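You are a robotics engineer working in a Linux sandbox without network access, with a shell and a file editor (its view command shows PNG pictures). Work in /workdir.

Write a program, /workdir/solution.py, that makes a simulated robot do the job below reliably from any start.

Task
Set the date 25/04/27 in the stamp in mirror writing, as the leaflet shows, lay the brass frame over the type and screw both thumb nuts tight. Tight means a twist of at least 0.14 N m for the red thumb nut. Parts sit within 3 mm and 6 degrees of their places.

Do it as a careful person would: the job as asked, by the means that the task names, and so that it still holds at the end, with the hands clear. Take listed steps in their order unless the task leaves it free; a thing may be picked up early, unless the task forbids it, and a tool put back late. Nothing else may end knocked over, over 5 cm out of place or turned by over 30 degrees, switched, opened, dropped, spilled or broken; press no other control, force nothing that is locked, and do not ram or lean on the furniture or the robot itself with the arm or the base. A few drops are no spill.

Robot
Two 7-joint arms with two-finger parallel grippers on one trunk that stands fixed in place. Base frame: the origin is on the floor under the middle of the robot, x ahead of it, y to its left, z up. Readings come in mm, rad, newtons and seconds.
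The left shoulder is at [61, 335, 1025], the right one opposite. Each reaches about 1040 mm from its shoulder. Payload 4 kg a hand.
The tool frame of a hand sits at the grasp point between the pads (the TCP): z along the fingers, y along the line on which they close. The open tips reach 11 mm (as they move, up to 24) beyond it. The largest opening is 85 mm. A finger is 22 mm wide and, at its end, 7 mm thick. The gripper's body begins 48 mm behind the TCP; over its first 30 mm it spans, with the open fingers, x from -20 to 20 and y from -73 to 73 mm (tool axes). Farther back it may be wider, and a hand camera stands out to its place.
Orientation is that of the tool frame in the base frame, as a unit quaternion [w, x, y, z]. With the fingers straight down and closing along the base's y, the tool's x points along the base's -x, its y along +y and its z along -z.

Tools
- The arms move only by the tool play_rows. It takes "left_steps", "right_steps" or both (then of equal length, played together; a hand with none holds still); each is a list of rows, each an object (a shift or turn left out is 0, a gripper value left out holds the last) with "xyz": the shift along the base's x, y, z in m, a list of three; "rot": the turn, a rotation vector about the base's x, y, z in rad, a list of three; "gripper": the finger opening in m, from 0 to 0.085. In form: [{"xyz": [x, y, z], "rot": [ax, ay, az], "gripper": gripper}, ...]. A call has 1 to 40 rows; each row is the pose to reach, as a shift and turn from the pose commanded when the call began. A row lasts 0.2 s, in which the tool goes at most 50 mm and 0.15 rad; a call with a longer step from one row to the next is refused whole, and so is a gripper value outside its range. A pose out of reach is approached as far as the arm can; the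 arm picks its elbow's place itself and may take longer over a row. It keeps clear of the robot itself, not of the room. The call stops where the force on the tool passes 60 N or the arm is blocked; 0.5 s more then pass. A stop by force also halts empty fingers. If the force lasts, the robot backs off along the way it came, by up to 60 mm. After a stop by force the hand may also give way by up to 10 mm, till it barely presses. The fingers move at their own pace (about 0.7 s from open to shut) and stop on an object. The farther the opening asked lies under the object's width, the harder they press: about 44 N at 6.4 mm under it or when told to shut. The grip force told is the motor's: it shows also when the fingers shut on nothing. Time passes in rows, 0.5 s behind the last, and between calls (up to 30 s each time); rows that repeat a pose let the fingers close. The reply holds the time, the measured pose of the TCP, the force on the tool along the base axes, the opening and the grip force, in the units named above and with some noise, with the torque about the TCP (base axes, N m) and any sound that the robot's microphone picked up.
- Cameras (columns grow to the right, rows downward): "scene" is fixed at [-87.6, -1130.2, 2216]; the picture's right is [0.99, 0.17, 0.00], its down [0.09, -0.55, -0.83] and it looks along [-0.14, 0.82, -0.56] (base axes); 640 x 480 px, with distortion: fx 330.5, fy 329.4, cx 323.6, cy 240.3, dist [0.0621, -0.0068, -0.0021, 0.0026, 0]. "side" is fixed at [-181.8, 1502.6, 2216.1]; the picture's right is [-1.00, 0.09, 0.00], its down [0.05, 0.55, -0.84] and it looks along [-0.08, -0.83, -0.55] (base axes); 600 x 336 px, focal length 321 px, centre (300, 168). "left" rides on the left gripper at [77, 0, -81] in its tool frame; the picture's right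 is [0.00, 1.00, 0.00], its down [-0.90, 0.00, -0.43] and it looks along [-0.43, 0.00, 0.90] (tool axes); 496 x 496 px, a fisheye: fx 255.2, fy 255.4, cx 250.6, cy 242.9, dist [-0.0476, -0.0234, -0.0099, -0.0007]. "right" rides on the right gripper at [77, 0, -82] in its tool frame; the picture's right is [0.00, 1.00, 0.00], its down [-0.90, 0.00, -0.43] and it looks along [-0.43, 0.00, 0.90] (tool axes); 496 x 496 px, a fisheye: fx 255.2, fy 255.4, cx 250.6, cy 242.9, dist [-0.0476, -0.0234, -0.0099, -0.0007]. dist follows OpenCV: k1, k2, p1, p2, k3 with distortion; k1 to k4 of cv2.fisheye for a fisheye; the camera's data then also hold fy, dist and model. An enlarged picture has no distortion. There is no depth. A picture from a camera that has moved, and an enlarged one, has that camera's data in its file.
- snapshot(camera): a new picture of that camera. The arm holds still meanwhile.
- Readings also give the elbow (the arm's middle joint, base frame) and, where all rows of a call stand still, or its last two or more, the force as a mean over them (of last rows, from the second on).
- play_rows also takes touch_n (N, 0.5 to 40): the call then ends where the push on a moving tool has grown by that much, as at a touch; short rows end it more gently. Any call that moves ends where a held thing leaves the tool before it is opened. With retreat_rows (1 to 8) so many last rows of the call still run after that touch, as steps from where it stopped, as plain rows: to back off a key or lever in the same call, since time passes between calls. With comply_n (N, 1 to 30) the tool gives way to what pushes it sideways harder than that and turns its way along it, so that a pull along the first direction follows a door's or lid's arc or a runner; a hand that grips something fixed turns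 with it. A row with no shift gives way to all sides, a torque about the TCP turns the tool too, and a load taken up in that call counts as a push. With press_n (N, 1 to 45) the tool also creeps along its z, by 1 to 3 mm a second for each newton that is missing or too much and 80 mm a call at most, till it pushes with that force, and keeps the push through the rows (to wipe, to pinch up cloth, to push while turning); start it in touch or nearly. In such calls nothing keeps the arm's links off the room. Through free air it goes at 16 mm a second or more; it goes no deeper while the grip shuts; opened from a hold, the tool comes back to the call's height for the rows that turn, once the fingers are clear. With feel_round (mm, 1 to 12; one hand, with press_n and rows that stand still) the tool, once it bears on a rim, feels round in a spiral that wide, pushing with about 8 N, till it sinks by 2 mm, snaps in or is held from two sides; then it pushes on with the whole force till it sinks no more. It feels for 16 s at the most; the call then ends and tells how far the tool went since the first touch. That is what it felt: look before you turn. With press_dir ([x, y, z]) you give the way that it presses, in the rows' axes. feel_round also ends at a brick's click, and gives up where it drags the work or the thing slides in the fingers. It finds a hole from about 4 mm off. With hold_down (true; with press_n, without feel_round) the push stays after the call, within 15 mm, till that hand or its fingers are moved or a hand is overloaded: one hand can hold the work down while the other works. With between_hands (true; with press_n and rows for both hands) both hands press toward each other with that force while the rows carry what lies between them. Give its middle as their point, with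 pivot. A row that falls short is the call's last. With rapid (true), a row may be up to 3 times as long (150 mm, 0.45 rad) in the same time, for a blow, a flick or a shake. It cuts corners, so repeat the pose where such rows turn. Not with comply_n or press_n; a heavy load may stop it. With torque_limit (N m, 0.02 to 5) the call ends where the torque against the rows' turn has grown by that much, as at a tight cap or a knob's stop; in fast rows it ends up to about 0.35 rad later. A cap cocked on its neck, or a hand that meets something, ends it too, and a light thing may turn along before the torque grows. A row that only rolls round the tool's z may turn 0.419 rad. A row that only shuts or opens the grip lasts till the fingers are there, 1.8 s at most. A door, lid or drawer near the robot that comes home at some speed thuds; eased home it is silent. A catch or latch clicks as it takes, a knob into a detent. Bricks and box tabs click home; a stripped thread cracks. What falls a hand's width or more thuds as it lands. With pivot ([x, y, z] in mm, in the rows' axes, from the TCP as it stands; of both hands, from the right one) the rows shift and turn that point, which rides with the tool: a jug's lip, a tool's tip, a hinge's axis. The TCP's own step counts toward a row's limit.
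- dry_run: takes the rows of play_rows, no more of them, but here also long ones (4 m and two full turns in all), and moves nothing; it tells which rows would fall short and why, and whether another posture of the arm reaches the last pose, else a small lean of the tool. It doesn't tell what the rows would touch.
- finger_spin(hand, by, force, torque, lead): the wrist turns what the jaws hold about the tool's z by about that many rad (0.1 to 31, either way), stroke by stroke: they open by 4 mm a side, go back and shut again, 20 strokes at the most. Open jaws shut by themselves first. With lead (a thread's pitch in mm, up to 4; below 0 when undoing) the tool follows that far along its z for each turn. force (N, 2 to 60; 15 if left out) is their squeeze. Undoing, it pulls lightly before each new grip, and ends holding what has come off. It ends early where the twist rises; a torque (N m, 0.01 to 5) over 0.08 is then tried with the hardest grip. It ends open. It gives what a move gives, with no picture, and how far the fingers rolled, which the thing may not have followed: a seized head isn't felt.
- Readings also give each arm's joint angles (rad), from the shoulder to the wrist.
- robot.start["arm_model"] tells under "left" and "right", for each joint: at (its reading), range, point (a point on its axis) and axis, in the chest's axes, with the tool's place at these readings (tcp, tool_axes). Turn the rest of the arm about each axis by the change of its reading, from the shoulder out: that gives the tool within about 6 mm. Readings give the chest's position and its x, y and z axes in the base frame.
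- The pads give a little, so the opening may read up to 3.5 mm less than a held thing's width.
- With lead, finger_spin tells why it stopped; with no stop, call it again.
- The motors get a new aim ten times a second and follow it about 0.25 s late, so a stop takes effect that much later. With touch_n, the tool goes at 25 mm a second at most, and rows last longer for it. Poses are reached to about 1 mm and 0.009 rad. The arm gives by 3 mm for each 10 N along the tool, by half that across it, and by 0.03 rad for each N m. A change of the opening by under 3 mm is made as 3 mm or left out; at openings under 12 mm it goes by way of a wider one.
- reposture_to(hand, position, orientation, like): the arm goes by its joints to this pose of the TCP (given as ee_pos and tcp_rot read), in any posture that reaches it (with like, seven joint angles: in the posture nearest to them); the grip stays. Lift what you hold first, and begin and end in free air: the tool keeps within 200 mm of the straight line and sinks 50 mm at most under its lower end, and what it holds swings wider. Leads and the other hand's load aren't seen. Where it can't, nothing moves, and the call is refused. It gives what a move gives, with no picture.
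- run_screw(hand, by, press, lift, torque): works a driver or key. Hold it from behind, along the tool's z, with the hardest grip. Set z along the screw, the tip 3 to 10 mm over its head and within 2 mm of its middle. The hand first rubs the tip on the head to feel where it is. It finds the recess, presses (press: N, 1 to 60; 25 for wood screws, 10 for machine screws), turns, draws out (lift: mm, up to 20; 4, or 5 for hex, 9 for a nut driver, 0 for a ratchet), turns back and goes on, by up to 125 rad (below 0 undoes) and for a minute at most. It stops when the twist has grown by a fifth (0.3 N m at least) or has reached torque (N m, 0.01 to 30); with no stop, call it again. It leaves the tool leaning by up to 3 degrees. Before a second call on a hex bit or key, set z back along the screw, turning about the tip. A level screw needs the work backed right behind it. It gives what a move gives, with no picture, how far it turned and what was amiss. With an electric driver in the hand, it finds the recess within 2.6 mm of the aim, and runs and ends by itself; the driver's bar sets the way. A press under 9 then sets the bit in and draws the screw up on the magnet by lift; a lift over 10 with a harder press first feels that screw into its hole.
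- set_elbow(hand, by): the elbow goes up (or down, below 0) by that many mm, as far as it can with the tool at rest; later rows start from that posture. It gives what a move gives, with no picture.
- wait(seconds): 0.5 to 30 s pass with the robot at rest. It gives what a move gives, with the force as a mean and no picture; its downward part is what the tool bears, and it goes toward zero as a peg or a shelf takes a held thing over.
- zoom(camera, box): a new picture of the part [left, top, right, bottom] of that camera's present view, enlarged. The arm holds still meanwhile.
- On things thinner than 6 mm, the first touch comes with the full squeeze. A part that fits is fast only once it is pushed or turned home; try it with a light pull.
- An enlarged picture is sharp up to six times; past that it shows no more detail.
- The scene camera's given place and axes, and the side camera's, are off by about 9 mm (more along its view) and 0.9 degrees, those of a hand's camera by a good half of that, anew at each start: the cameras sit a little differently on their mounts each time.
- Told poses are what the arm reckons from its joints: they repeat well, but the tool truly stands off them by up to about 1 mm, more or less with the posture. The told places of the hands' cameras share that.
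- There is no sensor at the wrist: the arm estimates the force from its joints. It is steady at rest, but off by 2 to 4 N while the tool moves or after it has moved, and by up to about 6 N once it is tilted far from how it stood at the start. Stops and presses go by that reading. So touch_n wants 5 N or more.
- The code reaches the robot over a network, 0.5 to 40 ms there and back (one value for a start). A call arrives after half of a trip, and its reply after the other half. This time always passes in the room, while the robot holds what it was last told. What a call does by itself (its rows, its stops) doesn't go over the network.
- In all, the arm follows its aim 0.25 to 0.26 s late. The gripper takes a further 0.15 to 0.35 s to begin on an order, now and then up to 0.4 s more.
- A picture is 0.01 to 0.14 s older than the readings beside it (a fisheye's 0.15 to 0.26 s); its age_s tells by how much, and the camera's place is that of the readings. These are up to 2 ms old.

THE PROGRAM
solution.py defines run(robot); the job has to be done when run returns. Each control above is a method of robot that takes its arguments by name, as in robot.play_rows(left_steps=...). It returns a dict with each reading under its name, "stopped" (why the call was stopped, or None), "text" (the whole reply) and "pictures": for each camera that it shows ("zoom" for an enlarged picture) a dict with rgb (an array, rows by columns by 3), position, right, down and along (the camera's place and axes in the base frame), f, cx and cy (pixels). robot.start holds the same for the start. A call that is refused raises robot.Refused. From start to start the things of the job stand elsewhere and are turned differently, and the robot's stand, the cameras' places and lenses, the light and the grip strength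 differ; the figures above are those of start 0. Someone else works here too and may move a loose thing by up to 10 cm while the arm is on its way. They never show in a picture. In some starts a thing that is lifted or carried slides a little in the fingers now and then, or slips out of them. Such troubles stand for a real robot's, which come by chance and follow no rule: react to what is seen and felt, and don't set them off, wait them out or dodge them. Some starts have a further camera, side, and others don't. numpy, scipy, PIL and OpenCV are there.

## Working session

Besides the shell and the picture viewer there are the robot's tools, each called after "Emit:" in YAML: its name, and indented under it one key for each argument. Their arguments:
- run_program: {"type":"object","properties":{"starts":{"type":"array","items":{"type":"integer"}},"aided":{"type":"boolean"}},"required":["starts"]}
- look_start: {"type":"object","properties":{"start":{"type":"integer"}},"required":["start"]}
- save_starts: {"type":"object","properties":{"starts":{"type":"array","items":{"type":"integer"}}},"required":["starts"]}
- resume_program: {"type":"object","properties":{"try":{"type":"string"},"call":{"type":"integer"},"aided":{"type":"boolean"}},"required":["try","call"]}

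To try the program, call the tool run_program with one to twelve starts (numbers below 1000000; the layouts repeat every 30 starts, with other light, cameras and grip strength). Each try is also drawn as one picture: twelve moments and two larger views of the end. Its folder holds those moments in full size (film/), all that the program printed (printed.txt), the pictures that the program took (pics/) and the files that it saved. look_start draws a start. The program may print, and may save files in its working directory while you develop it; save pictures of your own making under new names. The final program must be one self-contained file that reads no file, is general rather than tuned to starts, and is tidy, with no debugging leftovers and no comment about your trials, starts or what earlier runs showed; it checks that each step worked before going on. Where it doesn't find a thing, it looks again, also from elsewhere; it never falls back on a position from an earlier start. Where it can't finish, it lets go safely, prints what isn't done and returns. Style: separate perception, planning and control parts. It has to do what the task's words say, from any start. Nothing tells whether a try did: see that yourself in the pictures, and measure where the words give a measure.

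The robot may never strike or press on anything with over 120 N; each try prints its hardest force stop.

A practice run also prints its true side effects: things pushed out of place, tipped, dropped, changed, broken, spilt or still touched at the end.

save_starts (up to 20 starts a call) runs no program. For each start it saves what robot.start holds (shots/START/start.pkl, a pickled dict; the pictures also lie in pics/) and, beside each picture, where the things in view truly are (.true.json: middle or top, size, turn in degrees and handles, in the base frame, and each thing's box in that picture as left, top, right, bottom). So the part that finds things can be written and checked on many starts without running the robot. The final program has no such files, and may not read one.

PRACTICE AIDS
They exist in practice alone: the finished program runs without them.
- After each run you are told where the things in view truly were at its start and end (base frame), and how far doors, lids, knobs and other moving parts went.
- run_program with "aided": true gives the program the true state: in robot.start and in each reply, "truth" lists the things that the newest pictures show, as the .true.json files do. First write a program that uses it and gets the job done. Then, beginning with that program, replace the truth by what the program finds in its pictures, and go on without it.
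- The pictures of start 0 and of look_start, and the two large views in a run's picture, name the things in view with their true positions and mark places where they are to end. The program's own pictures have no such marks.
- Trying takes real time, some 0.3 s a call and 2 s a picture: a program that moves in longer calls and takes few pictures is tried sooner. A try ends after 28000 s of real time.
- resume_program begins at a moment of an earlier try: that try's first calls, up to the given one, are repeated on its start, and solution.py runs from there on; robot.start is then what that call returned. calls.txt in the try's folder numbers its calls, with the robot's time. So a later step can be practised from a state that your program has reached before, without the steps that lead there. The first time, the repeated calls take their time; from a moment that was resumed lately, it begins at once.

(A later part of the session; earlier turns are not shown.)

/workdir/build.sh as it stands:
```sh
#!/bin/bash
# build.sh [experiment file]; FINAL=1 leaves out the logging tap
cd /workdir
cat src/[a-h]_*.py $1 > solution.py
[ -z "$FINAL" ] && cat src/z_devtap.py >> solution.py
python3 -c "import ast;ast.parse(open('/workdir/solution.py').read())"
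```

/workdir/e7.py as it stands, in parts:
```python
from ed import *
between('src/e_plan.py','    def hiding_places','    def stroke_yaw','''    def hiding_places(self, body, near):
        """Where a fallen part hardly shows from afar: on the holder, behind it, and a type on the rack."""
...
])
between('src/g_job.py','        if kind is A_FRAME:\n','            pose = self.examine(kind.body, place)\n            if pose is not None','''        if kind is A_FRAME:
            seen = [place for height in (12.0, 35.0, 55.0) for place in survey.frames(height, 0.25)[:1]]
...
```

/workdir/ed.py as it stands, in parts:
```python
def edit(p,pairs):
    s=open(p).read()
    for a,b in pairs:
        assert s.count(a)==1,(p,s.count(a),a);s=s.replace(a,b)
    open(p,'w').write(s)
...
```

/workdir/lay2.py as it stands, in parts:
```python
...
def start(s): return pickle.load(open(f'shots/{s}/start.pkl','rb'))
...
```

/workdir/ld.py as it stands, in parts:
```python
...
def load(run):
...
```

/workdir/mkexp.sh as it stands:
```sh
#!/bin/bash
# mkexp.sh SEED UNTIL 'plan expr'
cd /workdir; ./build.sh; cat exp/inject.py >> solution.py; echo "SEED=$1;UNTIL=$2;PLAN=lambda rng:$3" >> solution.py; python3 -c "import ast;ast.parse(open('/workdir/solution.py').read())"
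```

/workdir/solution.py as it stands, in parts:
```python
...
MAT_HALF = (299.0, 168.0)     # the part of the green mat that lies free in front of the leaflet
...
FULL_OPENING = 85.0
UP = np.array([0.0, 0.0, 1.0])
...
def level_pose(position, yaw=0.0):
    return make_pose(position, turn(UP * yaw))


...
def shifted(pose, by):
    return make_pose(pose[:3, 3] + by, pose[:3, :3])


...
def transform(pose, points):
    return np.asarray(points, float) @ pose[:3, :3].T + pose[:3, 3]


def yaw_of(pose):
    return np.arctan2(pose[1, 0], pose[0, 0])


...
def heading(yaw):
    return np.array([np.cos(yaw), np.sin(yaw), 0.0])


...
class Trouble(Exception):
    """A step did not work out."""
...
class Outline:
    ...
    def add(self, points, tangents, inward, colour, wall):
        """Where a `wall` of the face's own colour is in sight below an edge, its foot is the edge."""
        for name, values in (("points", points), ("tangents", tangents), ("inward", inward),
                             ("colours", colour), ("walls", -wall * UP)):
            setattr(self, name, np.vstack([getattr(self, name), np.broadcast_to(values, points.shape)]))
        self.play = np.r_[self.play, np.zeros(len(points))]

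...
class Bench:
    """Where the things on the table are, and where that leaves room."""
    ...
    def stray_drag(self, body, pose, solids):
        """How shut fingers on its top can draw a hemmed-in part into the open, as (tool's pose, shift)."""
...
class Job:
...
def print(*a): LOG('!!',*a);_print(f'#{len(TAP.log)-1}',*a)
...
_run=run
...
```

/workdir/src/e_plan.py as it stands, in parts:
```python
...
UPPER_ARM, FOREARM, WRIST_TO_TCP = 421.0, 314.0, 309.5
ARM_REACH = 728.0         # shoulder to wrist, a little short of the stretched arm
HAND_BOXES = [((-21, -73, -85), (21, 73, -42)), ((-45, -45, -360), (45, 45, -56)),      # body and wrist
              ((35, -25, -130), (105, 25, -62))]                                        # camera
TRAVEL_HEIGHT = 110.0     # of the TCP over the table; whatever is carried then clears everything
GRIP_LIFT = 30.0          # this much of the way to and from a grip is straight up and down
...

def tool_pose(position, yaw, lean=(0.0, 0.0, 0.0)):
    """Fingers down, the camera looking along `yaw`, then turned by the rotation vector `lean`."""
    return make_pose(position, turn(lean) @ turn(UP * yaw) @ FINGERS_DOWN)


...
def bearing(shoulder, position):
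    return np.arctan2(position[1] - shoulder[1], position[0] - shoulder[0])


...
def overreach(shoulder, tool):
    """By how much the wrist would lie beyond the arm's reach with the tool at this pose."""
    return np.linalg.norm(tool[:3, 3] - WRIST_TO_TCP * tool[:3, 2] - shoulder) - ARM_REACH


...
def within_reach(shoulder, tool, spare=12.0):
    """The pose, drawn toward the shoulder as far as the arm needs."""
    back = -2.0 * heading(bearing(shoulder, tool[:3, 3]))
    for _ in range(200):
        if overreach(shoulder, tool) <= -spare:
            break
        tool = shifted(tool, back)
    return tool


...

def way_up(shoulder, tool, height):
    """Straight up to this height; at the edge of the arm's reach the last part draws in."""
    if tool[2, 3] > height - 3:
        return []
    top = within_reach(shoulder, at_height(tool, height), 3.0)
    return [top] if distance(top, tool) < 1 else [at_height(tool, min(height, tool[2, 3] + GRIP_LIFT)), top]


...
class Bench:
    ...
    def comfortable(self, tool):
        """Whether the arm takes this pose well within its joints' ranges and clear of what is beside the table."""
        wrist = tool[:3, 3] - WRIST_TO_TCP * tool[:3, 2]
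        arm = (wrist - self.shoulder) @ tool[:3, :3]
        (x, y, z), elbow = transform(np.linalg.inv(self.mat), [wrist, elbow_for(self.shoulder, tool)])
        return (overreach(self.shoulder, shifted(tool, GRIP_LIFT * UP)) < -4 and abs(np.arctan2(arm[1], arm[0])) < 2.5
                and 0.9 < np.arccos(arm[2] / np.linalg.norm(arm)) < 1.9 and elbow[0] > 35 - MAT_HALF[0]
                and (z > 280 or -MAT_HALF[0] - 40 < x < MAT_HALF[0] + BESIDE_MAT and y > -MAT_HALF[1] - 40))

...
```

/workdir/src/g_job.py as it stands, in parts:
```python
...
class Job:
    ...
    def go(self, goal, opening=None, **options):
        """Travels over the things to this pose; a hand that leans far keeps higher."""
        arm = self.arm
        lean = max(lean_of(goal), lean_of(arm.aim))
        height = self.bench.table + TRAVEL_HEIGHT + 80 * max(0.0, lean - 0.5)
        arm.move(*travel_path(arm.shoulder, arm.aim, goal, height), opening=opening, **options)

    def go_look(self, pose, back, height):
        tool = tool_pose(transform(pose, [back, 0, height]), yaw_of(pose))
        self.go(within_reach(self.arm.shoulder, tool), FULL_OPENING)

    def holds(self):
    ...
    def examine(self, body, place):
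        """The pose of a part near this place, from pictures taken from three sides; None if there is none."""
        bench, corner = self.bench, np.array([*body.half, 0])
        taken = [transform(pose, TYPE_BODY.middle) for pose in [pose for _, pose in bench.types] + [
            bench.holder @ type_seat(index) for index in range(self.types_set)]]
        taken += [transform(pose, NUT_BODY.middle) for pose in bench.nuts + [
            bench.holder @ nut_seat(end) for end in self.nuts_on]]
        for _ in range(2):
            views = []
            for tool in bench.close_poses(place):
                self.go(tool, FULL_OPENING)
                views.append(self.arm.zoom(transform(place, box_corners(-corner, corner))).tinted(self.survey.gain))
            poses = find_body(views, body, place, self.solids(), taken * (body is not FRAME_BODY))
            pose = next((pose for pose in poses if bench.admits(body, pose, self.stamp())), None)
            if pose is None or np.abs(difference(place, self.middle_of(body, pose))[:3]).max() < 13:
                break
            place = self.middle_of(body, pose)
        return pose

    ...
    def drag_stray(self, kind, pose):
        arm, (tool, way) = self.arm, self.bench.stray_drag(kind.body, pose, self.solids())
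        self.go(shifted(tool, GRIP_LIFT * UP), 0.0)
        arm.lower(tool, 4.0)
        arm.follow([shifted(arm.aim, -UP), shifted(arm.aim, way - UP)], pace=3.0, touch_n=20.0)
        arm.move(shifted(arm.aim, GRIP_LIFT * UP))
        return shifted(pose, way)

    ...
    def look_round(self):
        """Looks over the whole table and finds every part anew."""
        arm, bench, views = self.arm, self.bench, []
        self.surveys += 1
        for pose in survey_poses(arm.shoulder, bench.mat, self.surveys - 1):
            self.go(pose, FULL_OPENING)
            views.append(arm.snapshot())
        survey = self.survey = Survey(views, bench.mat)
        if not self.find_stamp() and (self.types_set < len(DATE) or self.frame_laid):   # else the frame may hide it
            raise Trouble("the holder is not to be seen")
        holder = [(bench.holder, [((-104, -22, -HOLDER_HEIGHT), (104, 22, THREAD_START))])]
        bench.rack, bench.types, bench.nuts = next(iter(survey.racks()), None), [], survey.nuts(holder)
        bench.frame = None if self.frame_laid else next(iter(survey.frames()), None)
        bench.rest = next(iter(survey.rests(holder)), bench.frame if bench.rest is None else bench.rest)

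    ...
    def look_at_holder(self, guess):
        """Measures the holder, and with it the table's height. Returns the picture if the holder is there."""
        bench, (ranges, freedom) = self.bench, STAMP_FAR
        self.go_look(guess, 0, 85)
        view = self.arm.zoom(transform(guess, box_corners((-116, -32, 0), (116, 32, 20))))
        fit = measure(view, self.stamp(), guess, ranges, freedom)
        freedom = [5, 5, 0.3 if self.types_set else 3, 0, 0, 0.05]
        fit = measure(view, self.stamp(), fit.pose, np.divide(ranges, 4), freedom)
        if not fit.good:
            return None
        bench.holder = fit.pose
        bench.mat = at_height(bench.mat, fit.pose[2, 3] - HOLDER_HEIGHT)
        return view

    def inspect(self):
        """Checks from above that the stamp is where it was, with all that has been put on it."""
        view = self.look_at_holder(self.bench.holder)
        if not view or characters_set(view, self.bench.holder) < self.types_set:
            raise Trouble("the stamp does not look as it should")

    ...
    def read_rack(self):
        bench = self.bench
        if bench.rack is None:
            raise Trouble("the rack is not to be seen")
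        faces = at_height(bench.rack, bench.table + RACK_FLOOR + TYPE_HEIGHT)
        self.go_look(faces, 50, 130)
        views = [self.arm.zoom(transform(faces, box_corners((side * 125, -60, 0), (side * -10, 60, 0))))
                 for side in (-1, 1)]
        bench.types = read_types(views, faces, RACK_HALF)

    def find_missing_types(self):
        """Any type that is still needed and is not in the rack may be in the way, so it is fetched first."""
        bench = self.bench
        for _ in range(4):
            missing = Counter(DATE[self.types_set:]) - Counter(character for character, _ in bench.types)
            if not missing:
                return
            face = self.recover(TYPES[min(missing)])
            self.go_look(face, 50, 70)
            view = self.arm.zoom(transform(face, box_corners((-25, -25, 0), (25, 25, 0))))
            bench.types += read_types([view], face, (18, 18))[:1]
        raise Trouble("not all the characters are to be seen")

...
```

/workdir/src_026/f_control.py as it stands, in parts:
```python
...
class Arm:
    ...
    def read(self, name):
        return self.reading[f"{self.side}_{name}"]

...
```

Emit:
resume_program:
  try: "025_start13"
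  call: 212
  aided: true

```text
start 13: the program ran to its end; ended at 822 s after 207 calls; force stops 0; side effects: none; picture: runs/029_start13/film.png
truly, at the start (base frame, mm): date stamp holder middle [410.0, -598.0, 745.0], turned -168.0 degrees; zero type middle [690.0, -219.0, 744.0], turned -124.0 degrees; two type middle [648.0, -283.0, 744.0], turned -124.0 degrees; two type middle [627.0, -314.0, 744.0], turned -124.0 degrees; four type middle [585.0, -378.0, 744.0], turned -124.0 degrees; five type middle [643.0, -188.0, 744.0], turned -124.0 degrees; seven type middle [622.0, -220.0, 744.0], turned -124.0 degrees; slash type middle [580.0, -283.0, 744.0], turned -124.0 degrees; slash type middle [559.0, -315.0, 744.0], turned -124.0 degrees; brass clamp frame middle [408.0, -425.0, 732.0], turned -137.0 degrees; red thumb nut middle [302.0, -458.0, 726.0], turned -24.0 degrees; red thumb nut middle [566.0, -476.0, 726.0], turned -32.0 degrees; drinking water tap middle [449.0, 138.0, 807.0], turned to 0.0 degrees (shut 0.0, open 25.0); mailer leaflet middle [475.0, -821.0, 853.0], turned 45.0 degrees; frame rest middle [408.0, -425.0, 725.0], turned -137.0 degrees; date stamp leaflet middle [783.0, -520.0, 853.0], turned -134.0 degrees
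truly, at the end (base frame, mm): date stamp holder middle [411.0, -596.0, 745.0], turned -166.0 degrees; zero type middle [403.0, -598.0, 760.0], turned -166.0 degrees; two type middle [456.0, -590.0, 765.0], turned -166.0 degrees; two type middle [350.0, -612.0, 760.0], turned -166.0 degrees; four type middle [420.0, -595.0, 760.0], turned -166.0 degrees; five type middle [368.0, -607.0, 760.0], turned -166.0 degrees; seven type middle [472.0, -582.0, 760.0], turned -166.0 degrees; slash type middle [437.0, -590.0, 760.0], turned -166.0 degrees; slash type middle [385.0, -603.0, 760.0], turned -166.0 degrees; brass clamp frame middle [386.0, -446.0, 732.0], turned -138.0 degrees; red thumb nut middle [302.0, -458.0, 726.0], turned -24.0 degrees; red thumb nut middle [566.0, -476.0, 726.0], turned -32.0 degrees; frame rest middle [408.0, -425.0, 725.0], turned -137.0 degrees; three type middle [606.0, -346.0, 744.0], turned -124.0 degrees; drinking water tap middle [449.0, 138.0, 807.0], turned to 0.0 degrees (shut 0.0, open 25.0); mango pouch middle [279.0, 419.0, 902.0], turned -43.0 degrees
truly, parts that move: drinking water tap turns from 0 (shut) to 25 (open) degrees: 0 at the start, 0 to 0 on the way, 0 at the end
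#37 Putting the frame right.
#49 Looking again: the frame does not stay as it was set down.
#79 Putting the frame right.
#97 Putting the frame right.
#97 Looking again: there is no room to take the fallen part.
#121 Putting the frame right.
#126 Looking again: the fingers shut to 0.0 mm instead of on the frame.
#145 Putting the frame right.
#145 Looking again: there is no room to take the fallen part.
#169 Putting the frame right.
#174 Looking again: the fingers shut to 0.0 mm instead of on the frame.
#193 Putting the frame right.
#207 ~~~~~~^^
  File "solution.py", line 2187, in g
    o=f(self,*a,**k)
  File "solution.py", line 1634, in do
    self.next_step()
    ~~~~~~~~~~~~~~^^
  File "solution.py", line 2252, in nxt
    else: _next(self)
          ~~~~~^^^^^^
  File "solution.py", line 2187, in g
    o=f(self,*a,**k)
  File "solution.py", line 1646, in next_step
    self.lay_frame()
    ~~~~~~~~~~~~~~^^
  File "solution.py", line 2201, in g
    return f(self,*a,**k)
  File "solution.py", line 2187, in g
    o=f(self,*a,**k)
  File "solution.py", line 1995, in lay_frame
    bench.frame = facing(self.recover(A_FRAME), yaw_of(bench.mat))
                         ~~~~~~~~~~~~^^^^^^^^^
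  File "solution.py", line 2187, in g
    o=f(self,*a,**k)
  File "solution.py", line 1753, in recover
    raise Trouble(f"the {kind.name} does not stay as it was set down")
<run_path>.Trouble: the frame does not stay as it was set down
```

```bash
cd /workdir && grep -A6 "> drag_stray" runs/029_start13/log.txt | grep -v "snapshot\|^> " | cut -c1-300 | head -40
```

```text
  #38 t=438.4 play_rows {'right_steps': 21} p=[333.0, -654.3, 831.8] F=[1.4, 0.1, 0.8] T=[-0.03, 0.22, -0.2] w=0.0 g=17.2 j=[-0.53, 0.59, 0.5, 1.91, -0.4, 0.74, -0.82] 
  #39 t=441.0 play_rows {'right_steps': 10} p=[337.9, -648.3, 806.7] F=[1.1, 1.3, 0.5] T=[-0.33, 0.17, 0.03] w=0.0 g=17.3 j=[-0.39, 0.68, 0.68, 1.93, -0.62, 0.75, -1.44] 
  #40 t=446.3 play_rows {'right_steps': 24, 'touch_n': 7.0} p=[338.5, -648.3, 773.1] F=[1.0, 0.4, 1.2] T=[-0.37, -0.01, 0.08] w=0.0 g=16.5 j=[-0.44, 0.74, 0.62, 1.95, -0.69, 0.67, -1.38] 
< lower -3.6181419513446826
  #41 t=449.4 play_rows {'right_steps': 13, 'touch_n': 20.0} p=[331.5, -672.4, 771.9] F=[0.5, 1.4, 1.3] T=[-0.26, -0.01, -0.12] w=0.0 g=17.0 j=[-0.49, 0.77, 0.62, 1.9, -0.68, 0.7, -1.35] 
--
  #80 t=524.9 play_rows {'right_steps': 21} p=[347.0, -651.5, 831.9] F=[-0.1, 1.1, -0.8] T=[-0.11, -0.05, -0.14] w=0.0 g=16.8 j=[-0.53, 0.6, 0.47, 1.88, -0.38, 0.76, -0.87] 
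  #81 t=527.4 play_rows {'right_steps': 10} p=[355.8, -644.8, 802.8] F=[1.0, 1.1, 1.2] T=[-0.31, 0.04, -0.09] w=0.0 g=17.2 j=[-0.39, 0.7, 0.65, 1.9, -0.61, 0.75, -1.5] 
  #82 t=532.9 play_rows {'right_steps': 25, 'touch_n': 7.0} p=[356.1, -644.7, 768.7] F=[-0.2, 2.0, -0.8] T=[-0.5, 0.01, -0.08] w=0.0 g=17.0 j=[-0.42, 0.76, 0.59, 1.92, -0.67, 0.67, -1.45] 
< lower -3.988169197554612
  #83 t=536.1 play_rows {'right_steps': 13, 'touch_n': 20.0} p=[356.0, -669.4, 767.8] F=[0.6, 0.4, 0.8] T=[-0.07, 0.14, -0.16] w=0.0 g=17.0 j=[-0.47, 0.79, 0.6, 1.86, -0.66, 0.7, -1.43] 
--
!! Looking again: there is no room to take the fallen part.
  #98 t=574.1 play_rows {'right_steps': 17} p=[594.6, -183.1, 930.2] F=[2.1, 1.3, 0.0] T=[-0.17, 0.25, -0.1] w=85.3 g=0.1 j=[0.09, 0.7, -0.34, 1.26, 0.23, 1.22, 0.35] 
  #100 t=576.1 play_rows {'right_steps': 7} p=[459.6, -316.6, 930.5] F=[0.9, 1.4, 0.2] T=[-0.15, -0.03, -0.05] w=85.3 g=0.1 j=[-0.24, 0.37, -0.37, 1.83, 0.16, 0.97, 0.59] 
--
!! Looking again: there is no room to take the fallen part.
  #146 t=678.3 play_rows {'right_steps': 14} p=[601.5, -331.3, 930.2] F=[-0.9, 1.2, 0.5] T=[-0.35, -0.28, -0.23] w=84.7 g=0.0 j=[-0.1, 0.65, -0.17, 1.32, 0.11, 1.18, 0.7] 
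  #148 t=680.3 play_rows {'right_steps': 7} p=[465.9, -465.5, 930.7] F=[1.5, 0.7, -1.2] T=[-0.16, 0.17, -0.01] w=84.7 g=0.0 j=[-0.45, 0.41, -0.17, 1.74, 0.08, 0.99, 1.03] 
```

```bash
cd /workdir && ./mkexp.sh 77 4 '[0,1,2,3]' && cat >> solution.py <<'EOF'
_sg=Bench.stray_grip;_seen=set();_ds=Job.drag_stray;_rec=Job.recover;CUR=[0]
def rec(self,*a,**k):
    CUR[0]=self.types_set;return _rec(self,*a,**k)
Job.recover=rec
def sg(self,body,pose,solids):
    if CUR[0] not in _seen:
        _seen.add(CUR[0])
        try: self.stray_drag(body,pose,solids);return None
        except Trouble: print('NO DRAG POSSIBLE')
    return _sg(self,body,pose,solids)
Bench.stray_grip=sg
def ds(self,kind,pose):
    o=_ds(self,kind,pose);print('DRAG from',transform(pose,kind.body.middle).round(0),'way',(o-pose)[:2,3].round(0));return o
Job.drag_stray=ds
EOF
```

```text
(no output)
```

Emit:
run_program:
  starts: [1,6,11,20]
  aided: true

```text
start 1: the program ran to its end; ended at 785 s after 396 calls; force stops 0; side effects: none; picture: runs/030_start1/film.png
truly, at the start (base frame, mm): date stamp holder middle [790.0, 337.0, 745.0], turned -110.0 degrees; zero type middle [668.0, 449.0, 744.0], turned -89.0 degrees; two type middle [669.0, 373.0, 744.0], turned -89.0 degrees; two type middle [670.0, 335.0, 744.0], turned -89.0 degrees; four type middle [671.0, 259.0, 744.0], turned -89.0 degrees; five type middle [612.0, 448.0, 744.0], turned -89.0 degrees; seven type middle [612.0, 410.0, 744.0], turned -89.0 degrees; slash type middle [614.0, 334.0, 744.0], turned -89.0 degrees; slash type middle [614.0, 296.0, 744.0], turned -89.0 degrees; brass clamp frame middle [643.0, 62.0, 732.0], turned -103.0 degrees; red thumb nut middle [797.0, 83.0, 726.0], turned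 154.0 degrees; red thumb nut middle [574.0, 60.0, 726.0], turned -157.0 degrees; drinking water tap middle [270.0, 515.0, 807.0], turned to 0.0 degrees (shut 0.0, open 25.0); eight type middle [613.0, 372.0, 744.0], turned -89.0 degrees; one type middle [668.0, 411.0, 744.0], turned -89.0 degrees; type rack middle [641.0, 353.0, 726.0], turned -89.0 degrees
truly, at the end (base frame, mm): date stamp holder middle [751.0, 329.0, 745.0], turned -99.0 degrees; zero type middle [750.0, 321.0, 760.0], turned -99.0 degrees; two type middle [669.0, 373.0, 744.0], turned -89.0 degrees; two type middle [742.0, 267.0, 760.0], turned -99.0 degrees; four type middle [671.0, 259.0, 744.0], turned -89.0 degrees; five type middle [745.0, 285.0, 760.0], turned -98.0 degrees; seven type middle [612.0, 410.0, 744.0], turned -89.0 degrees; slash type middle [614.0, 334.0, 744.0], turned -89.0 degrees; slash type middle [748.0, 303.0, 760.0], turned 81.0 degrees; brass clamp frame middle [643.0, 62.0, 732.0], turned -103.0 degrees; red thumb nut middle [797.0, 83.0, 726.0], turned 154.0 degrees; red thumb nut middle [574.0, 60.0, 726.0], turned -157.0 degrees; three type middle [670.0, 297.0, 744.0], turned -89.0 degrees; frame rest middle [643.0, 62.0, 725.0], turned -103.0 degrees; type rack middle [641.0, 353.0, 726.0], turned -89.0 degrees; eight type middle [613.0, 372.0, 744.0], turned -89.0 degrees
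truly, parts that move: drinking water tap turns from 0 (shut) to 25 (open) degrees: 0 at the start, 0 to 0 on the way, 0 at the end
#31 DROP type '2' 7/11
#33 Looking again: the type '2' is no longer in the hand.
#50  found tilt 88 z 7 true two type 90 e=0.8
#50 Putting the type '2' right.
#55 DRAG from [861. 287. 727.] way [-25.   0.]
#62  found tilt 89 z 7 true two type 90 e=1.8
#68  found tilt 89 z 8 true two type 90 e=2.1
#68 Putting the type '2' right.
#81  found tilt 90 z 7 true two type 90 e=0.3
#81 Putting the type '2' right.
#93  found tilt 1 z 14 true two type 0 e=3.2
#116 DROP type '5' 2/14
#118 Looking again: the type '5' is no longer in the hand.
#148 DROP type '/' 7/12
#150 Looking again: the type '/' is no longer in the hand.
#179  found tilt 19 z 46 true slash type 17 e=1.8
#179 Putting the type '/' right.
#184 DRAG from [745. 300. 766.] way [-24.   6.]
#191 Looking again: the type '/' does not stay as it was set down.
#268  found tilt 12 z 43 true slash type 10 e=1.0
#268 Putting the type '/' right.
#280  found tilt 1 z 15 true slash type 0 e=1.8
#306 DROP type '0' 2/12
#308 Looking again: the type '0' is no longer in the hand.
#325  found tilt 123 z 15 true zero type 124 e=0.7
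#325 Putting the type '0' right.
#330 DRAG from [698. 442. 735.] way [22. 12.]
#337  found tilt 123 z 16 true zero type 124 e=1.8
#343  found tilt 122 z 16 true zero type 124 e=1.5
#343 Putting the type '0' right.
#355  found tilt 98 z 10 true zero type 99 e=2.1
#355 Putting the type '0' right.
#367  found tilt 1 z 14 true zero type 0 e=2.5
#367 Putting the type '0' right.
#379  found tilt 1 z 14 true zero type 0 e=2.2
#395 REACHED

start 6: the program ran to its end; ended at 968 s after 447 calls; force stops 0; side effects: none; picture: runs/030_start6/film.png
truly, at the start (base frame, mm): date stamp holder middle [739.0, -390.0, 745.0], turned 41.0 degrees; zero type middle [714.0, -243.0, 744.0], turned -135.0 degrees; two type middle [660.0, -297.0, 744.0], turned -135.0 degrees; two type middle [634.0, -324.0, 744.0], turned -135.0 degrees; four type middle [580.0, -378.0, 744.0], turned -135.0 degrees; five type middle [674.0, -203.0, 744.0], turned -135.0 degrees; seven type middle [648.0, -230.0, 744.0], turned -135.0 degrees; slash type middle [594.0, -284.0, 744.0], turned -135.0 degrees; slash type middle [567.0, -311.0, 744.0], turned -135.0 degrees; brass clamp frame middle [510.0, -516.0, 732.0], turned -167.0 degrees; red thumb nut middle [392.0, -424.0, 726.0], turned 113.0 degrees; red thumb nut middle [467.0, -393.0, 726.0], turned 87.0 degrees; drinking water tap middle [484.0, 103.0, 807.0], turned to 0.0 degrees (shut 0.0, open 25.0); frame rest middle [510.0, -516.0, 725.0], turned -167.0 degrees; mailer leaflet middle [510.0, -857.0, 853.0], turned 45.0 degrees; date stamp leaflet middle [819.0, -565.0, 853.0], turned -135.0 degrees
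truly, at the end (base frame, mm): date stamp holder middle [699.0, -390.0, 745.0], turned 41.0 degrees; zero type middle [693.0, -396.0, 760.0], turned -139.0 degrees; two type middle [660.0, -297.0, 744.0], turned -135.0 degrees; two type middle [652.0, -431.0, 760.0], turned -139.0 degrees; four type middle [580.0, -378.0, 744.0], turned -135.0 degrees; five type middle [666.0, -419.0, 760.0], turned -139.0 degrees; seven type middle [648.0, -230.0, 744.0], turned -135.0 degrees; slash type middle [680.0, -408.0, 760.0], turned -139.0 degrees; slash type middle [567.0, -311.0, 744.0], turned -135.0 degrees; brass clamp frame middle [510.0, -516.0, 732.0], turned -167.0 degrees; red thumb nut middle [392.0, -424.0, 726.0], turned 113.0 degrees; red thumb nut middle [467.0, -393.0, 726.0], turned 87.0 degrees; frame rest middle [510.0, -516.0, 725.0], turned -167.0 degrees; three type middle [607.0, -351.0, 744.0], turned -135.0 degrees; type rack middle [627.0, -290.0, 726.0], turned -135.0 degrees; eight type middle [621.0, -257.0, 744.0], turned -135.0 degrees
truly, parts that move: drinking water tap turns from 0 (shut) to 25 (open) degrees: 0 at the start, 0 to 0 on the way, 0 at the end
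#32 DROP type '2' 0/11
#34 Looking again: the type '2' is no longer in the hand.
#51  found tilt 85 z 9 true two type 90 e=2.0
#51 Putting the type '2' right.
#56 DRAG from [ 719. -312.  729.] way [18. 18.]
#63  found tilt 89 z 7 true two type 90 e=0.7
#63 Putting the type '2' right.
#75  found tilt 90 z 7 true two type 90 e=0.4
#75 Putting the type '2' right.
#87  found tilt 1 z 15 true two type 0 e=1.4
#113 DROP type '5' 1/14
#115 Looking again: the type '5' is no longer in the hand.
#132  found tilt 112 z 12 true five type 113 e=1.4
#132 Putting the type '5' right.
#136 DRAG from [ 721. -208.  732.] way [ 0. 25.]
#142  found tilt 106 z 12 true five type 106 e=1.4
#142 Putting the type '5' right.
#154  found tilt 91 z 7 true five type 90 e=0.9
#154 Putting the type '5' right.
#168  found tilt 1 z 15 true five type 0 e=1.0
#189 DROP type '/' 6/12
#191 Looking again: the type '/' is no longer in the hand.
#208  found tilt 89 z 7 true slash type 90 e=1.3
#208 Putting the type '/' right.
#213 DRAG from [ 704. -462.  727.] way [-12. -22.]
#220  found tilt 87 z 6 true slash type 90 e=1.1
#220 Putting the type '/' right.
#224 Looking again: the fingers shut to 0.0 mm instead of on the type '/'.
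#241  found tilt 86 z 5 true slash type 90 e=1.8
#301  found tilt 88 z 7 true slash type 90 e=0.6
#307  found tilt 90 z 7 true slash type 90 e=1.0
#307 Putting the type '/' right.
#311 Looking again: the arm was stopped: stopped in row 11 (right hand): the held thing left the tool; the commanded pose is now the measured one.
#328  found tilt 87 z 7 true slash type 90 e=0.4
#328 Putting the type '/' right.
#340  found tilt 90 z 7 true slash type 90 e=0.5
#340 Putting the type '/' right.
#352  found tilt 0 z 15 true slash type 0 e=1.0
#373 DROP type '0' 4/12
#375 Looking again: the type '0' is no longer in the hand.
#392  found tilt 1 z 16 true zero type 0 e=0.9
#392 Putting the type '0' right.
#397 DRAG from [ 701. -325.  736.] way [18. 18.]
#404  found tilt 91 z 7 true zero type 90 e=1.2
#404 Putting the type '0' right.
#418  found tilt 89 z 7 true zero type 90 e=1.0
#418 Putting the type '0' right.
#430  found tilt 1 z 15 true zero type 0 e=1.1
#446 REACHED

start 11: the program ran to its end; ended at 1086 s after 508 calls; force stops 0; side effects: none; picture: runs/030_start11/film.png
truly, at the start (base frame, mm): date stamp holder middle [416.0, 593.0, 745.0], turned -46.0 degrees; zero type middle [211.0, 655.0, 744.0], turned -44.0 degrees; two type middle [265.0, 601.0, 744.0], turned -44.0 degrees; two type middle [293.0, 575.0, 744.0], turned -44.0 degrees; four type middle [347.0, 521.0, 744.0], turned -44.0 degrees; five type middle [172.0, 615.0, 744.0], turned -44.0 degrees; seven type middle [199.0, 588.0, 744.0], turned -44.0 degrees; slash type middle [253.0, 535.0, 744.0], turned -44.0 degrees; slash type middle [280.0, 508.0, 744.0], turned -44.0 degrees; brass clamp frame middle [479.0, 391.0, 732.0], turned -42.0 degrees; red thumb nut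 middle [525.0, 590.0, 726.0], turned 131.0 degrees; red thumb nut middle [556.0, 448.0, 726.0], turned 80.0 degrees; frame rest middle [479.0, 391.0, 725.0], turned -42.0 degrees; three type middle [320.0, 548.0, 744.0], turned -44.0 degrees; eight type middle [226.0, 561.0, 744.0], turned -44.0 degrees; type rack middle [259.0, 568.0, 726.0], turned -44.0 degrees
truly, at the end (base frame, mm): date stamp holder middle [416.0, 594.0, 745.0], turned -46.0 degrees; zero type middle [422.0, 588.0, 760.0], turned 134.0 degrees; two type middle [265.0, 601.0, 744.0], turned -45.0 degrees; two type middle [460.0, 549.0, 760.0], turned -46.0 degrees; four type middle [347.0, 522.0, 744.0], turned -43.0 degrees; five type middle [448.0, 562.0, 760.0], turned -46.0 degrees; seven type middle [199.0, 588.0, 744.0], turned -45.0 degrees; slash type middle [253.0, 535.0, 744.0], turned -45.0 degrees; slash type middle [435.0, 575.0, 760.0], turned -46.0 degrees; brass clamp frame middle [479.0, 391.0, 732.0], turned -42.0 degrees; red thumb nut middle [525.0, 590.0, 726.0], turned 131.0 degrees; red thumb nut middle [556.0, 448.0, 726.0], turned 80.0 degrees; three type middle [320.0, 548.0, 744.0], turned -45.0 degrees; frame rest middle [479.0, 391.0, 725.0], turned -42.0 degrees; type rack middle [259.0, 568.0, 726.0], turned -45.0 degrees; eight type middle [226.0, 561.0, 744.0], turned -45.0 degrees
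#22 DROP type '2' 9/13
#24 Looking again: the type '2' is no longer in the hand.
#46 Looking again: the arm did not get to its goal.
#147  found tilt 51 z 24 true one type 0 e=14.9
#219  found tilt 89 z 41 true two type 90 e=0.6
#225  found tilt 89 z 41 true two type 90 e=0.8
#225 Putting the type '2' right.
#230 DRAG from [465. 538. 761.] way [-18. -18.]
#237 Looking again: the type '2' does not stay as it was set down.
#254  found tilt 89 z 6 true two type 90 e=0.8
#254 Putting the type '2' right.
#266  found tilt 0 z 15 true two type 0 e=0.9
#289 DROP type '5' 7/15
#291 Looking again: the type '5' is no longer in the hand.
#308  found tilt 122 z 15 true five type 124 e=0.8
#308 Putting the type '5' right.
#312 DRAG from [353. 557. 735.] way [18. 18.]
#318  found tilt 180 z 16 true five type 180 e=0.5
#318 Putting the type '5' right.
#332  found tilt 97 z 10 true five type 99 e=1.1
#332 Putting the type '5' right.
#345  found tilt 1 z 15 true five type 0 e=1.0
#368 DROP type '/' 5/13
#370 Looking again: the type '/' is no longer in the hand.
#387  found tilt 83 z 8 true slash type 90 e=0.7
#387 Putting the type '/' right.
#392 DRAG from [347. 579. 728.] way [-6. 24.]
#399  found tilt 90 z 6 true slash type 90 e=1.0
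#399 Putting the type '/' right.
#411  found tilt 90 z 6 true slash type 90 e=0.9
#411 Putting the type '/' right.
#425  found tilt 0 z 15 true slash type 0 e=0.9
#448 DROP type '0' 3/14
#450 Looking again: the type '0' is no longer in the hand.
#467  found tilt 89 z 7 true zero type 90 e=0.5
#467 Putting the type '0' right.
#471 DRAG from [265. 680. 727.] way [12. 22.]
#477  found tilt 88 z 7 true zero type 90 e=1.0
#477 Putting the type '0' right.
#489  found tilt 0 z 15 true zero type 0 e=1.0
#507 REACHED

start 20: the program ran to its end; ended at 680 s after 339 calls; force stops 0; side effects: none; picture: runs/030_start20/film.png
truly, at the start (base frame, mm): date stamp holder middle [660.0, -379.0, 745.0], turned -143.0 degrees; zero type middle [678.0, -192.0, 744.0], turned -130.0 degrees; two type middle [629.0, -251.0, 744.0], turned -130.0 degrees; two type middle [605.0, -280.0, 744.0], turned -130.0 degrees; four type middle [557.0, -339.0, 744.0], turned -130.0 degrees; five type middle [635.0, -157.0, 744.0], turned -130.0 degrees; seven type middle [611.0, -186.0, 744.0], turned -130.0 degrees; slash type middle [562.0, -245.0, 744.0], turned -130.0 degrees; slash type middle [538.0, -274.0, 744.0], turned -130.0 degrees; brass clamp frame middle [399.0, -430.0, 732.0], turned -128.0 degrees; red thumb nut middle [368.0, -372.0, 726.0], turned 26.0 degrees; red thumb nut middle [565.0, -476.0, 726.0], turned -8.0 degrees; eight type middle [586.0, -215.0, 744.0], turned -130.0 degrees; one type middle [654.0, -222.0, 744.0], turned -130.0 degrees; type rack middle [596.0, -248.0, 726.0], turned -130.0 degrees; drinking water tap middle [449.0, 138.0, 807.0], turned to 0.0 degrees (shut 0.0, open 25.0)
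truly, at the end (base frame, mm): date stamp holder middle [660.0, -379.0, 745.0], turned -143.0 degrees; zero type middle [653.0, -384.0, 760.0], turned -143.0 degrees; two type middle [630.0, -251.0, 744.0], turned -130.0 degrees; two type middle [610.0, -417.0, 760.0], turned -143.0 degrees; four type middle [557.0, -339.0, 744.0], turned -130.0 degrees; five type middle [625.0, -406.0, 760.0], turned -143.0 degrees; seven type middle [611.0, -186.0, 744.0], turned -130.0 degrees; slash type middle [562.0, -245.0, 744.0], turned -130.0 degrees; slash type middle [638.0, -396.0, 760.0], turned 37.0 degrees; brass clamp frame middle [399.0, -430.0, 732.0], turned -128.0 degrees; red thumb nut middle [368.0, -372.0, 726.0], turned 26.0 degrees; red thumb nut middle [565.0, -476.0, 726.0], turned -8.0 degrees; frame rest middle [399.0, -430.0, 725.0], turned -128.0 degrees; three type middle [581.0, -310.0, 744.0], turned -130.0 degrees; type rack middle [596.0, -248.0, 726.0], turned -130.0 degrees; eight type middle [586.0, -215.0, 744.0], turned -130.0 degrees
truly, parts that move: drinking water tap turns from 0 (shut) to 25 (open) degrees: 0 at the start, 0 to 0 on the way, 0 at the end
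#23 DROP type '2' 3/12
#25 Looking again: the type '2' is no longer in the hand.
#42  found tilt 89 z 7 true two type 90 e=0.8
#42 Putting the type '2' right.
#46 DRAG from [ 660. -330.  727.] way [ 0. 25.]
#52  found tilt 89 z 8 true two type 90 e=0.7
#52 Putting the type '2' right.
#64  found tilt 87 z 7 true two type 90 e=0.6
#64 Putting the type '2' right.
#76  found tilt 0 z 15 true two type 0 e=0.8
#99 DROP type '5' 9/15
#101 Looking again: the type '5' is no longer in the hand.
#118  found tilt 1 z 39 true five type 0 e=1.2
#118 Putting the type '5' right.
#122 DRAG from [ 624. -405.  759.] way [-12.  22.]
#128 Looking again: the type '5' does not stay as it was set down.
#157  found tilt 3 z 39 true five type 0 e=1.0
#157 Putting the type '5' right.
#169  found tilt 1 z 16 true five type 0 e=0.7
#190 DROP type '/' 1/12
#192 Looking again: the type '/' is no longer in the hand.
#209  found tilt 123 z 16 true slash type 124 e=1.7
#209 Putting the type '/' right.
#213 DRAG from [ 514. -255.  736.] way [-22.  12.]
#219  found tilt 78 z 8 true slash type 90 e=2.0
#225  found tilt 87 z 7 true slash type 90 e=0.5
#225 Putting the type '/' right.
#237  found tilt 91 z 7 true slash type 90 e=0.7
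#237 Putting the type '/' right.
#249  found tilt 1 z 16 true slash type 0 e=0.2
#276 DROP type '0' 5/13
#278 Looking again: the type '0' is no longer in the hand.
#295  found tilt 86 z 8 true zero type 90 e=1.0
#295 Putting the type '0' right.
#300 DRAG from [ 683. -290.  728.] way [18. 18.]
#307  found tilt 91 z 7 true zero type 90 e=1.3
#307 Putting the type '0' right.
#319  found tilt 0 z 15 true zero type 0 e=1.0
#338 REACHED
```

```bash
cd /workdir && python3 - <<'EOF'
import pickle,re,numpy as np,glob
for r in sorted(glob.glob('runs/030_*')):
    F=pickle.load(open(r+'/found.pkl','rb'));L=pickle.load(open(r+'/log.pkl','rb'))
    def things(i):
        for n,k,o in reversed(L[:i+1]):
            if o.get('truth'):
                t=o['truth'];return t['things'] if isinstance(t,dict) else t
    txt=open(r+'/log.txt').read()
    for m in re.finditer(r'#(\d+) DRAG from \[([^]]*)\] way \[([^]]*)\]',open(r+'/printed.txt').read()):
        i=int(m[1]);p=np.array(m[2].split(),float);w=np.array(m[3].split(),float)
        nxt=next(f for f in F if f[0]>i);T=sorted([x for x in things(nxt[0]) if ' type' in x['name']],key=lambda x:np.linalg.norm(p+np.r_[w/2,0]-x['centre']))[0]
        print(r[9:],i,'moved %.0f'%((np.array(T['centre'])-p)[:2]@w/25),'z',p[2],T['centre'][2],'F',[L[k][2].get(('left' if 'left_steps' in L[k][1] else 'right')+'_wrist_force') for k in (i-2,i-1)])
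EOF
grep -B7 "did not get to its goal" runs/030_start11/log.txt | cut -c1-420 | head -9
```

```text
start1 55 moved 0 z 727.0 727.0 F [[-1.5, 1.5, 2.3], [-0.8, 1.2, -0.1]]
start1 184 moved -0 z 766.0 764.0 F [[-0.9, -0.1, 0.6], [0.1, 1.3, -1.3]]
start1 330 moved 0 z 735.0 735.0 F [[-2.3, -0.1, 0.7], [-2.7, -0.2, 7.5]]
start11 230 moved 60 z 761.0 727.0 F [[-0.7, -1.2, 2.8], [-2.1, -2.0, 5.1]]
start11 312 moved 18 z 735.0 736.0 F [[-1.1, -0.8, 1.5], [-1.6, 0.6, 9.7]]
start11 392 moved 24 z 728.0 727.0 F [[-1.9, -2.6, 0.7], [-0.2, -2.5, 3.9]]
start11 471 moved 24 z 727.0 727.0 F [[-1.8, -1.3, 0.6], [-2.2, -2.9, 5.1]]
start20 46 moved 26 z 727.0 727.0 F [[0.8, -1.0, 2.7], [-0.3, -4.3, 3.5]]
start20 122 moved 0 z 759.0 760.0 F [[0.9, -0.7, 0.4], [0.6, -3.4, 0.0]]
start20 213 moved 14 z 736.0 727.0 F [[1.0, -0.6, 2.1], [2.7, 0.0, 9.5]]
start20 300 moved 24 z 728.0 727.0 F [[2.3, -0.8, 1.9], [-0.4, -1.4, 3.9]]
start6 56 moved 24 z 729.0 727.0 F [[-2.5, 0.5, 0.3], [-2.9, -1.9, 2.3]]
start6 136 moved 10 z 732.0 731.0 F [[-3.9, -2.3, 0.4], [-0.5, 0.7, 0.0]]
start6 213 moved 24 z 727.0 727.0 F [[-1.5, 0.7, -1.0], [-2.5, 1.6, 2.0]]
start6 397 moved 19 z 736.0 727.0 F [[-1.1, -0.1, -0.1], [-1.5, -1.7, 0.3]]
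  FB  type [576.95 134.18 731.85   0.     0.   -45.93] None true two type 90 e=419.1
> examine []
  #42 t=73.7 play_rows {'left_steps': 19} p=[229.6, 580.2, 835.2] F=[-0.9, 0.0, 0.5] T=[-0.06, -0.11, 0.01] w=85.2 g=0.1 j=[-1.01, 0.36, -0.04, 2.27, 0.03, 0.51, -1.4] 
  #43 zoom {'camera': 'left', 'box': [124, 156, 222, 252]}
  #44 t=76.4 play_rows {'left_steps': 6} p=[158.0, 510.4, 835.3] F=[-1.4, -1.3, 1.3] T=[0.32, -0.13, 0.04] w=85.2 g=0.0 j=[-1.68, 0.29, -0.71, 2.53, 0.46, 0.43, -1.78] left hand out of reach, approached as far as the arm can: row 4 (row 4: joint 4 at its end (1 is at the shoulder); short by 30.0 mm and 0.0 rad)
  #45 t=77.2 play_rows {'left_steps': 3} p=[157.0, 509.8, 835.5] F=[-1.6, -2.1, 0.4] T=[0.39, -0.15, 0.03] w=85.2 g=0.3 j=[-1.76, 0.31, -0.82, 2.53, 0.55, 0.45, -1.88] left hand out of reach, approached as far as the arm can: row 1 (row 1: joint 4 at its end (1 is at the shoulder); short by 29.0 mm and 0.0 rad)
  #46 t=78.1 play_rows {'left_steps': 3} p=[156.4, 508.9, 835.5] F=[-1.8, -1.3, 1.1] T=[0.19, -0.08, -0.03] w=85.2 g=0.0 j=[-1.85, 0.35, -0.94, 2.53, 0.64, 0.48, -1.99] left hand out of reach, approached as far as the arm can: row 1 (row 1: joint 4 at its end (1 is at the shoulder); short by 28.0 mm and 0.0 rad)
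!! Looking again: the arm did not get to its goal.
```

```bash
cd /workdir && ls shots/0 shots/0/pics | head -20; python3 - <<'EOF'
import pickle,re,numpy as np,glob,json
for r in sorted(glob.glob('runs/026_*')+glob.glob('runs/019_*')):
    s=int(r.split('start')[1]);T={}
    for f in glob.glob(f'shots/{s%30}/**/*.true.json',recursive=True):
        t=json.load(open(f));t=t['things'] if isinstance(t,dict) else t
        for x in t: T[(x['name'],tuple(x.get('centre',[0,0])[:2]))]=x
    txt=open(r+'/log.txt').read()
    def first(kind,after,n=1):
        out=[]
        for m in re.finditer('> '+after+r'.*?fit\d+ '+kind+r' \[([^]]*)\]',txt,re.S): out.append(np.array(m[1].split(),float)[:2])
        return out[:n]
    d=lambda name,p:min([np.linalg.norm(p-k[1]) for k in T if name in k[0]] or [-1])
    print(s,'holder %.0f'%d('holder',first('STAMP','look_at_holder')[0]),'frame',['%.0f'%d('clamp',p) for p in first('FRAME','pick_frame')],'nuts',['%.0f'%d('nut',p) for p in first('NUT','pick_nut',4)],'shifts',txt.count('> shift_nut'),'slid',txt.count('SLID'))
EOF
```

```text
shots/0:
pics
start.pkl

shots/0/pics:
000_left.json
000_left.png
000_left.true.json
000_right.json
000_right.png
000_right.true.json
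000_scene.json
000_scene.png
000_scene.true.json
000_side.json
000_side.png
000_side.true.json
82 holder 1 frame ['1'] nuts ['1', '0'] shifts 0 slid 0
83 holder 1 frame ['1'] nuts ['1', '1'] shifts 0 slid 0
84 holder 1 frame ['0'] nuts ['0', '0'] shifts 0 slid 1
85 holder 1 frame ['1'] nuts ['1', '1', '41'] shifts 1 slid 0
86 holder 1 frame ['1'] nuts ['0', '52', '1', '25'] shifts 2 slid 1
87 holder 0 frame ['1'] nuts [] shifts 0 slid 1
88 holder 1 frame ['0'] nuts ['0', '0'] shifts 0 slid 1
89 holder 1 frame ['2'] nuts ['1', '1'] shifts 0 slid 1
90 holder 1 frame ['0'] nuts ['1', '128', '1'] shifts 1 slid 3
91 holder 1 frame ['1'] nuts ['1', '77', '1'] shifts 1 slid 1
92 holder 1 frame ['0'] nuts ['1', '105', '1'] shifts 1 slid 2
93 holder 1 frame ['0'] nuts ['0', '1'] shifts 0 slid 1
94 holder 1 frame ['2'] nuts ['0', '1'] shifts 0 slid 0
95 holder 1 frame ['2'] nuts ['0', '1', '37'] shifts 1 slid 2
96 holder 1 frame ['0'] nuts ['1', '1'] shifts 0 slid 1
97 holder 1 frame ['1'] nuts ['1', '1'] shifts 0 slid 0
98 holder 1 frame ['1'] nuts ['0', '1', '51'] shifts 1 slid 1
99 holder 0 frame ['0'] nuts ['1', '1'] shifts 0 slid 0
```

```bash
cd /workdir && python3 - <<'EOF'
from ed import *
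edit('src/e_plan.py',[
('''ARM_REACH = 728.0         # shoulder to wrist, a little short of the stretched arm
''','''ARM_REACH = 728.0         # shoulder to wrist, a little short of the stretched arm
ARM_TRAVEL = 475.0        # by this much the elbow can draw the wrist in from there
'''),
('''    """The pose, drawn toward the shoulder as far as the arm needs."""
    back = -2.0 * heading(bearing(shoulder, tool[:3, 3]))
    for _ in range(200):
        if overreach(shoulder, tool) <= -spare:
            break
        tool = shifted(tool, back)
    return tool
''','''    """The pose, shifted toward the shoulder or away from it as far as the arm needs."""
    outward = 2.0 * heading(bearing(shoulder, tool[:3, 3]))
    for _ in range(200):
        beyond = overreach(shoulder, tool)
        if -ARM_TRAVEL < beyond <= -spare:
            break
        tool = shifted(tool, -outward if beyond > -spare else outward)
    return tool
'''),
('''        return (overreach(self.shoulder, shifted(tool, GRIP_LIFT * UP)) < -4 and abs(np.arctan2(arm[1], arm[0])) < 2.5
                and 0.9 < np.arccos(arm[2] / np.linalg.norm(arm)) < 1.9 and elbow[0] > 35 - MAT_HALF[0]
''','''        return (-ARM_TRAVEL < overreach(self.shoulder, tool) and overreach(self.shoulder, raised(tool)) < -4
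                and abs(np.arctan2(arm[1], arm[0])) < 2.5 and 0.9 < np.arccos(arm[2] / np.linalg.norm(arm)) < 1.9
                and elbow[0] > 35 - MAT_HALF[0]
'''),
('''def tool_pose(position''','''def raised(tool):
    return shifted(tool, GRIP_LIFT * UP)


def tool_pose(position'''),
])
import re
for p in('src/e_plan.py','src/g_job.py'):
    s=open(p).read()
    s=re.sub(r'(?<!return )shifted\(([a-z.]+), GRIP_LIFT \* UP\)',r'raised(\1)',s);open(p,'w').write(s)
edit('src/g_job.py',[
('''    def go_look(self, pose, back, height):
        tool = tool_pose(transform(pose, [back, 0, height]), yaw_of(pose))
        self.go(within_reach(self.arm.shoulder, tool), FULL_OPENING)
''','''    def go_look(self, tool):
        """Travels to a pose to look from; empty fingers open wide, out of the picture."""
        self.go(tool, None if self.load else FULL_OPENING)
'''),
('''                self.go(tool, FULL_OPENING)
''','''                self.go_look(tool)
'''),
('''            self.go(pose, FULL_OPENING)
''','''            self.go_look(pose)
'''),
('self.go_look(guess, 0, 85)','self.go_look(look_pose(bench.shoulder, guess, 0, 85))'),
('self.go_look(faces, 50, 130)','self.go_look(look_pose(bench.shoulder, faces, 50, 130))'),
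('self.go_look(face, 50, 70)','self.go_look(look_pose(bench.shoulder, face, 50, 70))'),
('''        if not fit.good:
            raise Trouble("the holder is no longer where it was")
''','''        if not fit.good:
            if self.load:
                self.look_round()       # or the load might be set down on the holder
            raise Trouble("the holder is no longer where it was")
'''),
('''[shifted(arm.aim, -UP), shifted(arm.aim, way - UP)]''','''[shifted(arm.aim, by - 2 * UP) for by in (0, way)]'''),
])
edit('src/e_plan.py',[('''def way_up(''','''def look_pose(shoulder, part, back, height):
    """Over a part, with the camera looking along its x."""
    return within_reach(shoulder, tool_pose(transform(part, [back, 0, height]), yaw_of(part)))


def way_up(''')])
EOF
grep -n "raised(" src/*.py | cut -c1-150
cat > exp/stale.py <<'EOF'

def RESUME(robot):
    import random
    rng=random.Random(int(abs(robot.start['pictures']['left']['rgb'].astype(int).sum())));done=set()
    def off(p,spin=0.3):
        a=rng.uniform(0,6.28);d=rng.uniform(30,90)
        if np.dot(heading(a),p[:3,3]*[1,1,0])>0: a+=np.pi
        return shifted(p,d*heading(a))@level_pose([0,0,0],rng.uniform(-spin,spin))
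    def once(key,cond):
        if cond and key not in done: done.add(key);print('STALE',key);return True
    _hover=Job.hover
    def hover(self,*a):
        k=self.types_set+self.frame_laid+len(self.nuts_on)
        if once(f'holder at {k}',k in(2,8,10)): self.bench.holder=off(self.bench.holder)
        return _hover(self,*a)
    Job.hover=hover
    _pt=Job.pick_type
    def pt(self,c):
        if once('rack',self.types_set==5):
            m=off(self.bench.rack,0.1)@np.linalg.inv(self.bench.rack)
            self.bench.rack=m@self.bench.rack;self.bench.types=[(n,m@p) for n,p in self.bench.types]
        return _pt(self,c)
    Job.pick_type=pt
    _pf=Job.pick_frame
    def pf(self):
        if once('frame',True): self.bench.frame=off(self.bench.frame)
        return _pf(self)
    Job.pick_frame=pf
    _pn=Job.put_nut_on
    def pn(self,end):
        if once('nuts',True): self.bench.nuts=[off(p) for p in self.bench.nuts]
        return _pn(self,end)
    Job.put_nut_on=pn
    _next=Job.next_step
    def nxt(self):
        if len(self.nuts_on)==2: self.inspect();print('REACHED');self.tight=True
        else: _next(self)
    Job.next_step=nxt
    _run(robot)
EOF
./build.sh; cat exp/stale.py >> solution.py; awk 'length>120{print FILENAME": "FNR": "length}' src/[a-g]_*.py
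```

```text
src/e_plan.py:36:def raised(tool):
src/e_plan.py:169:        if overreach(shoulder, raised(grip)) < -3:
src/e_plan.py:388:                if winding < 2.4 and overreach(self.shoulder, raised(grip)) < -4:
src/e_plan.py:399:        return (-ARM_TRAVEL < overreach(self.shoulder, tool) and overreach(self.shoulder, raised(tool)) < -4
src/e_plan.py:452:            if self.hand_room([tool, raised(tool), shifted(tool, way)], 0.0, obstacles) > 0.5:
src/g_job.py:122:        self.go(raised(goal))
src/g_job.py:207:        self.go(raised(tool), 0.0)
src/g_job.py:210:        arm.move(raised(arm.aim))
src/g_job.py:336:        self.go(raised(grip), 66.0)
```

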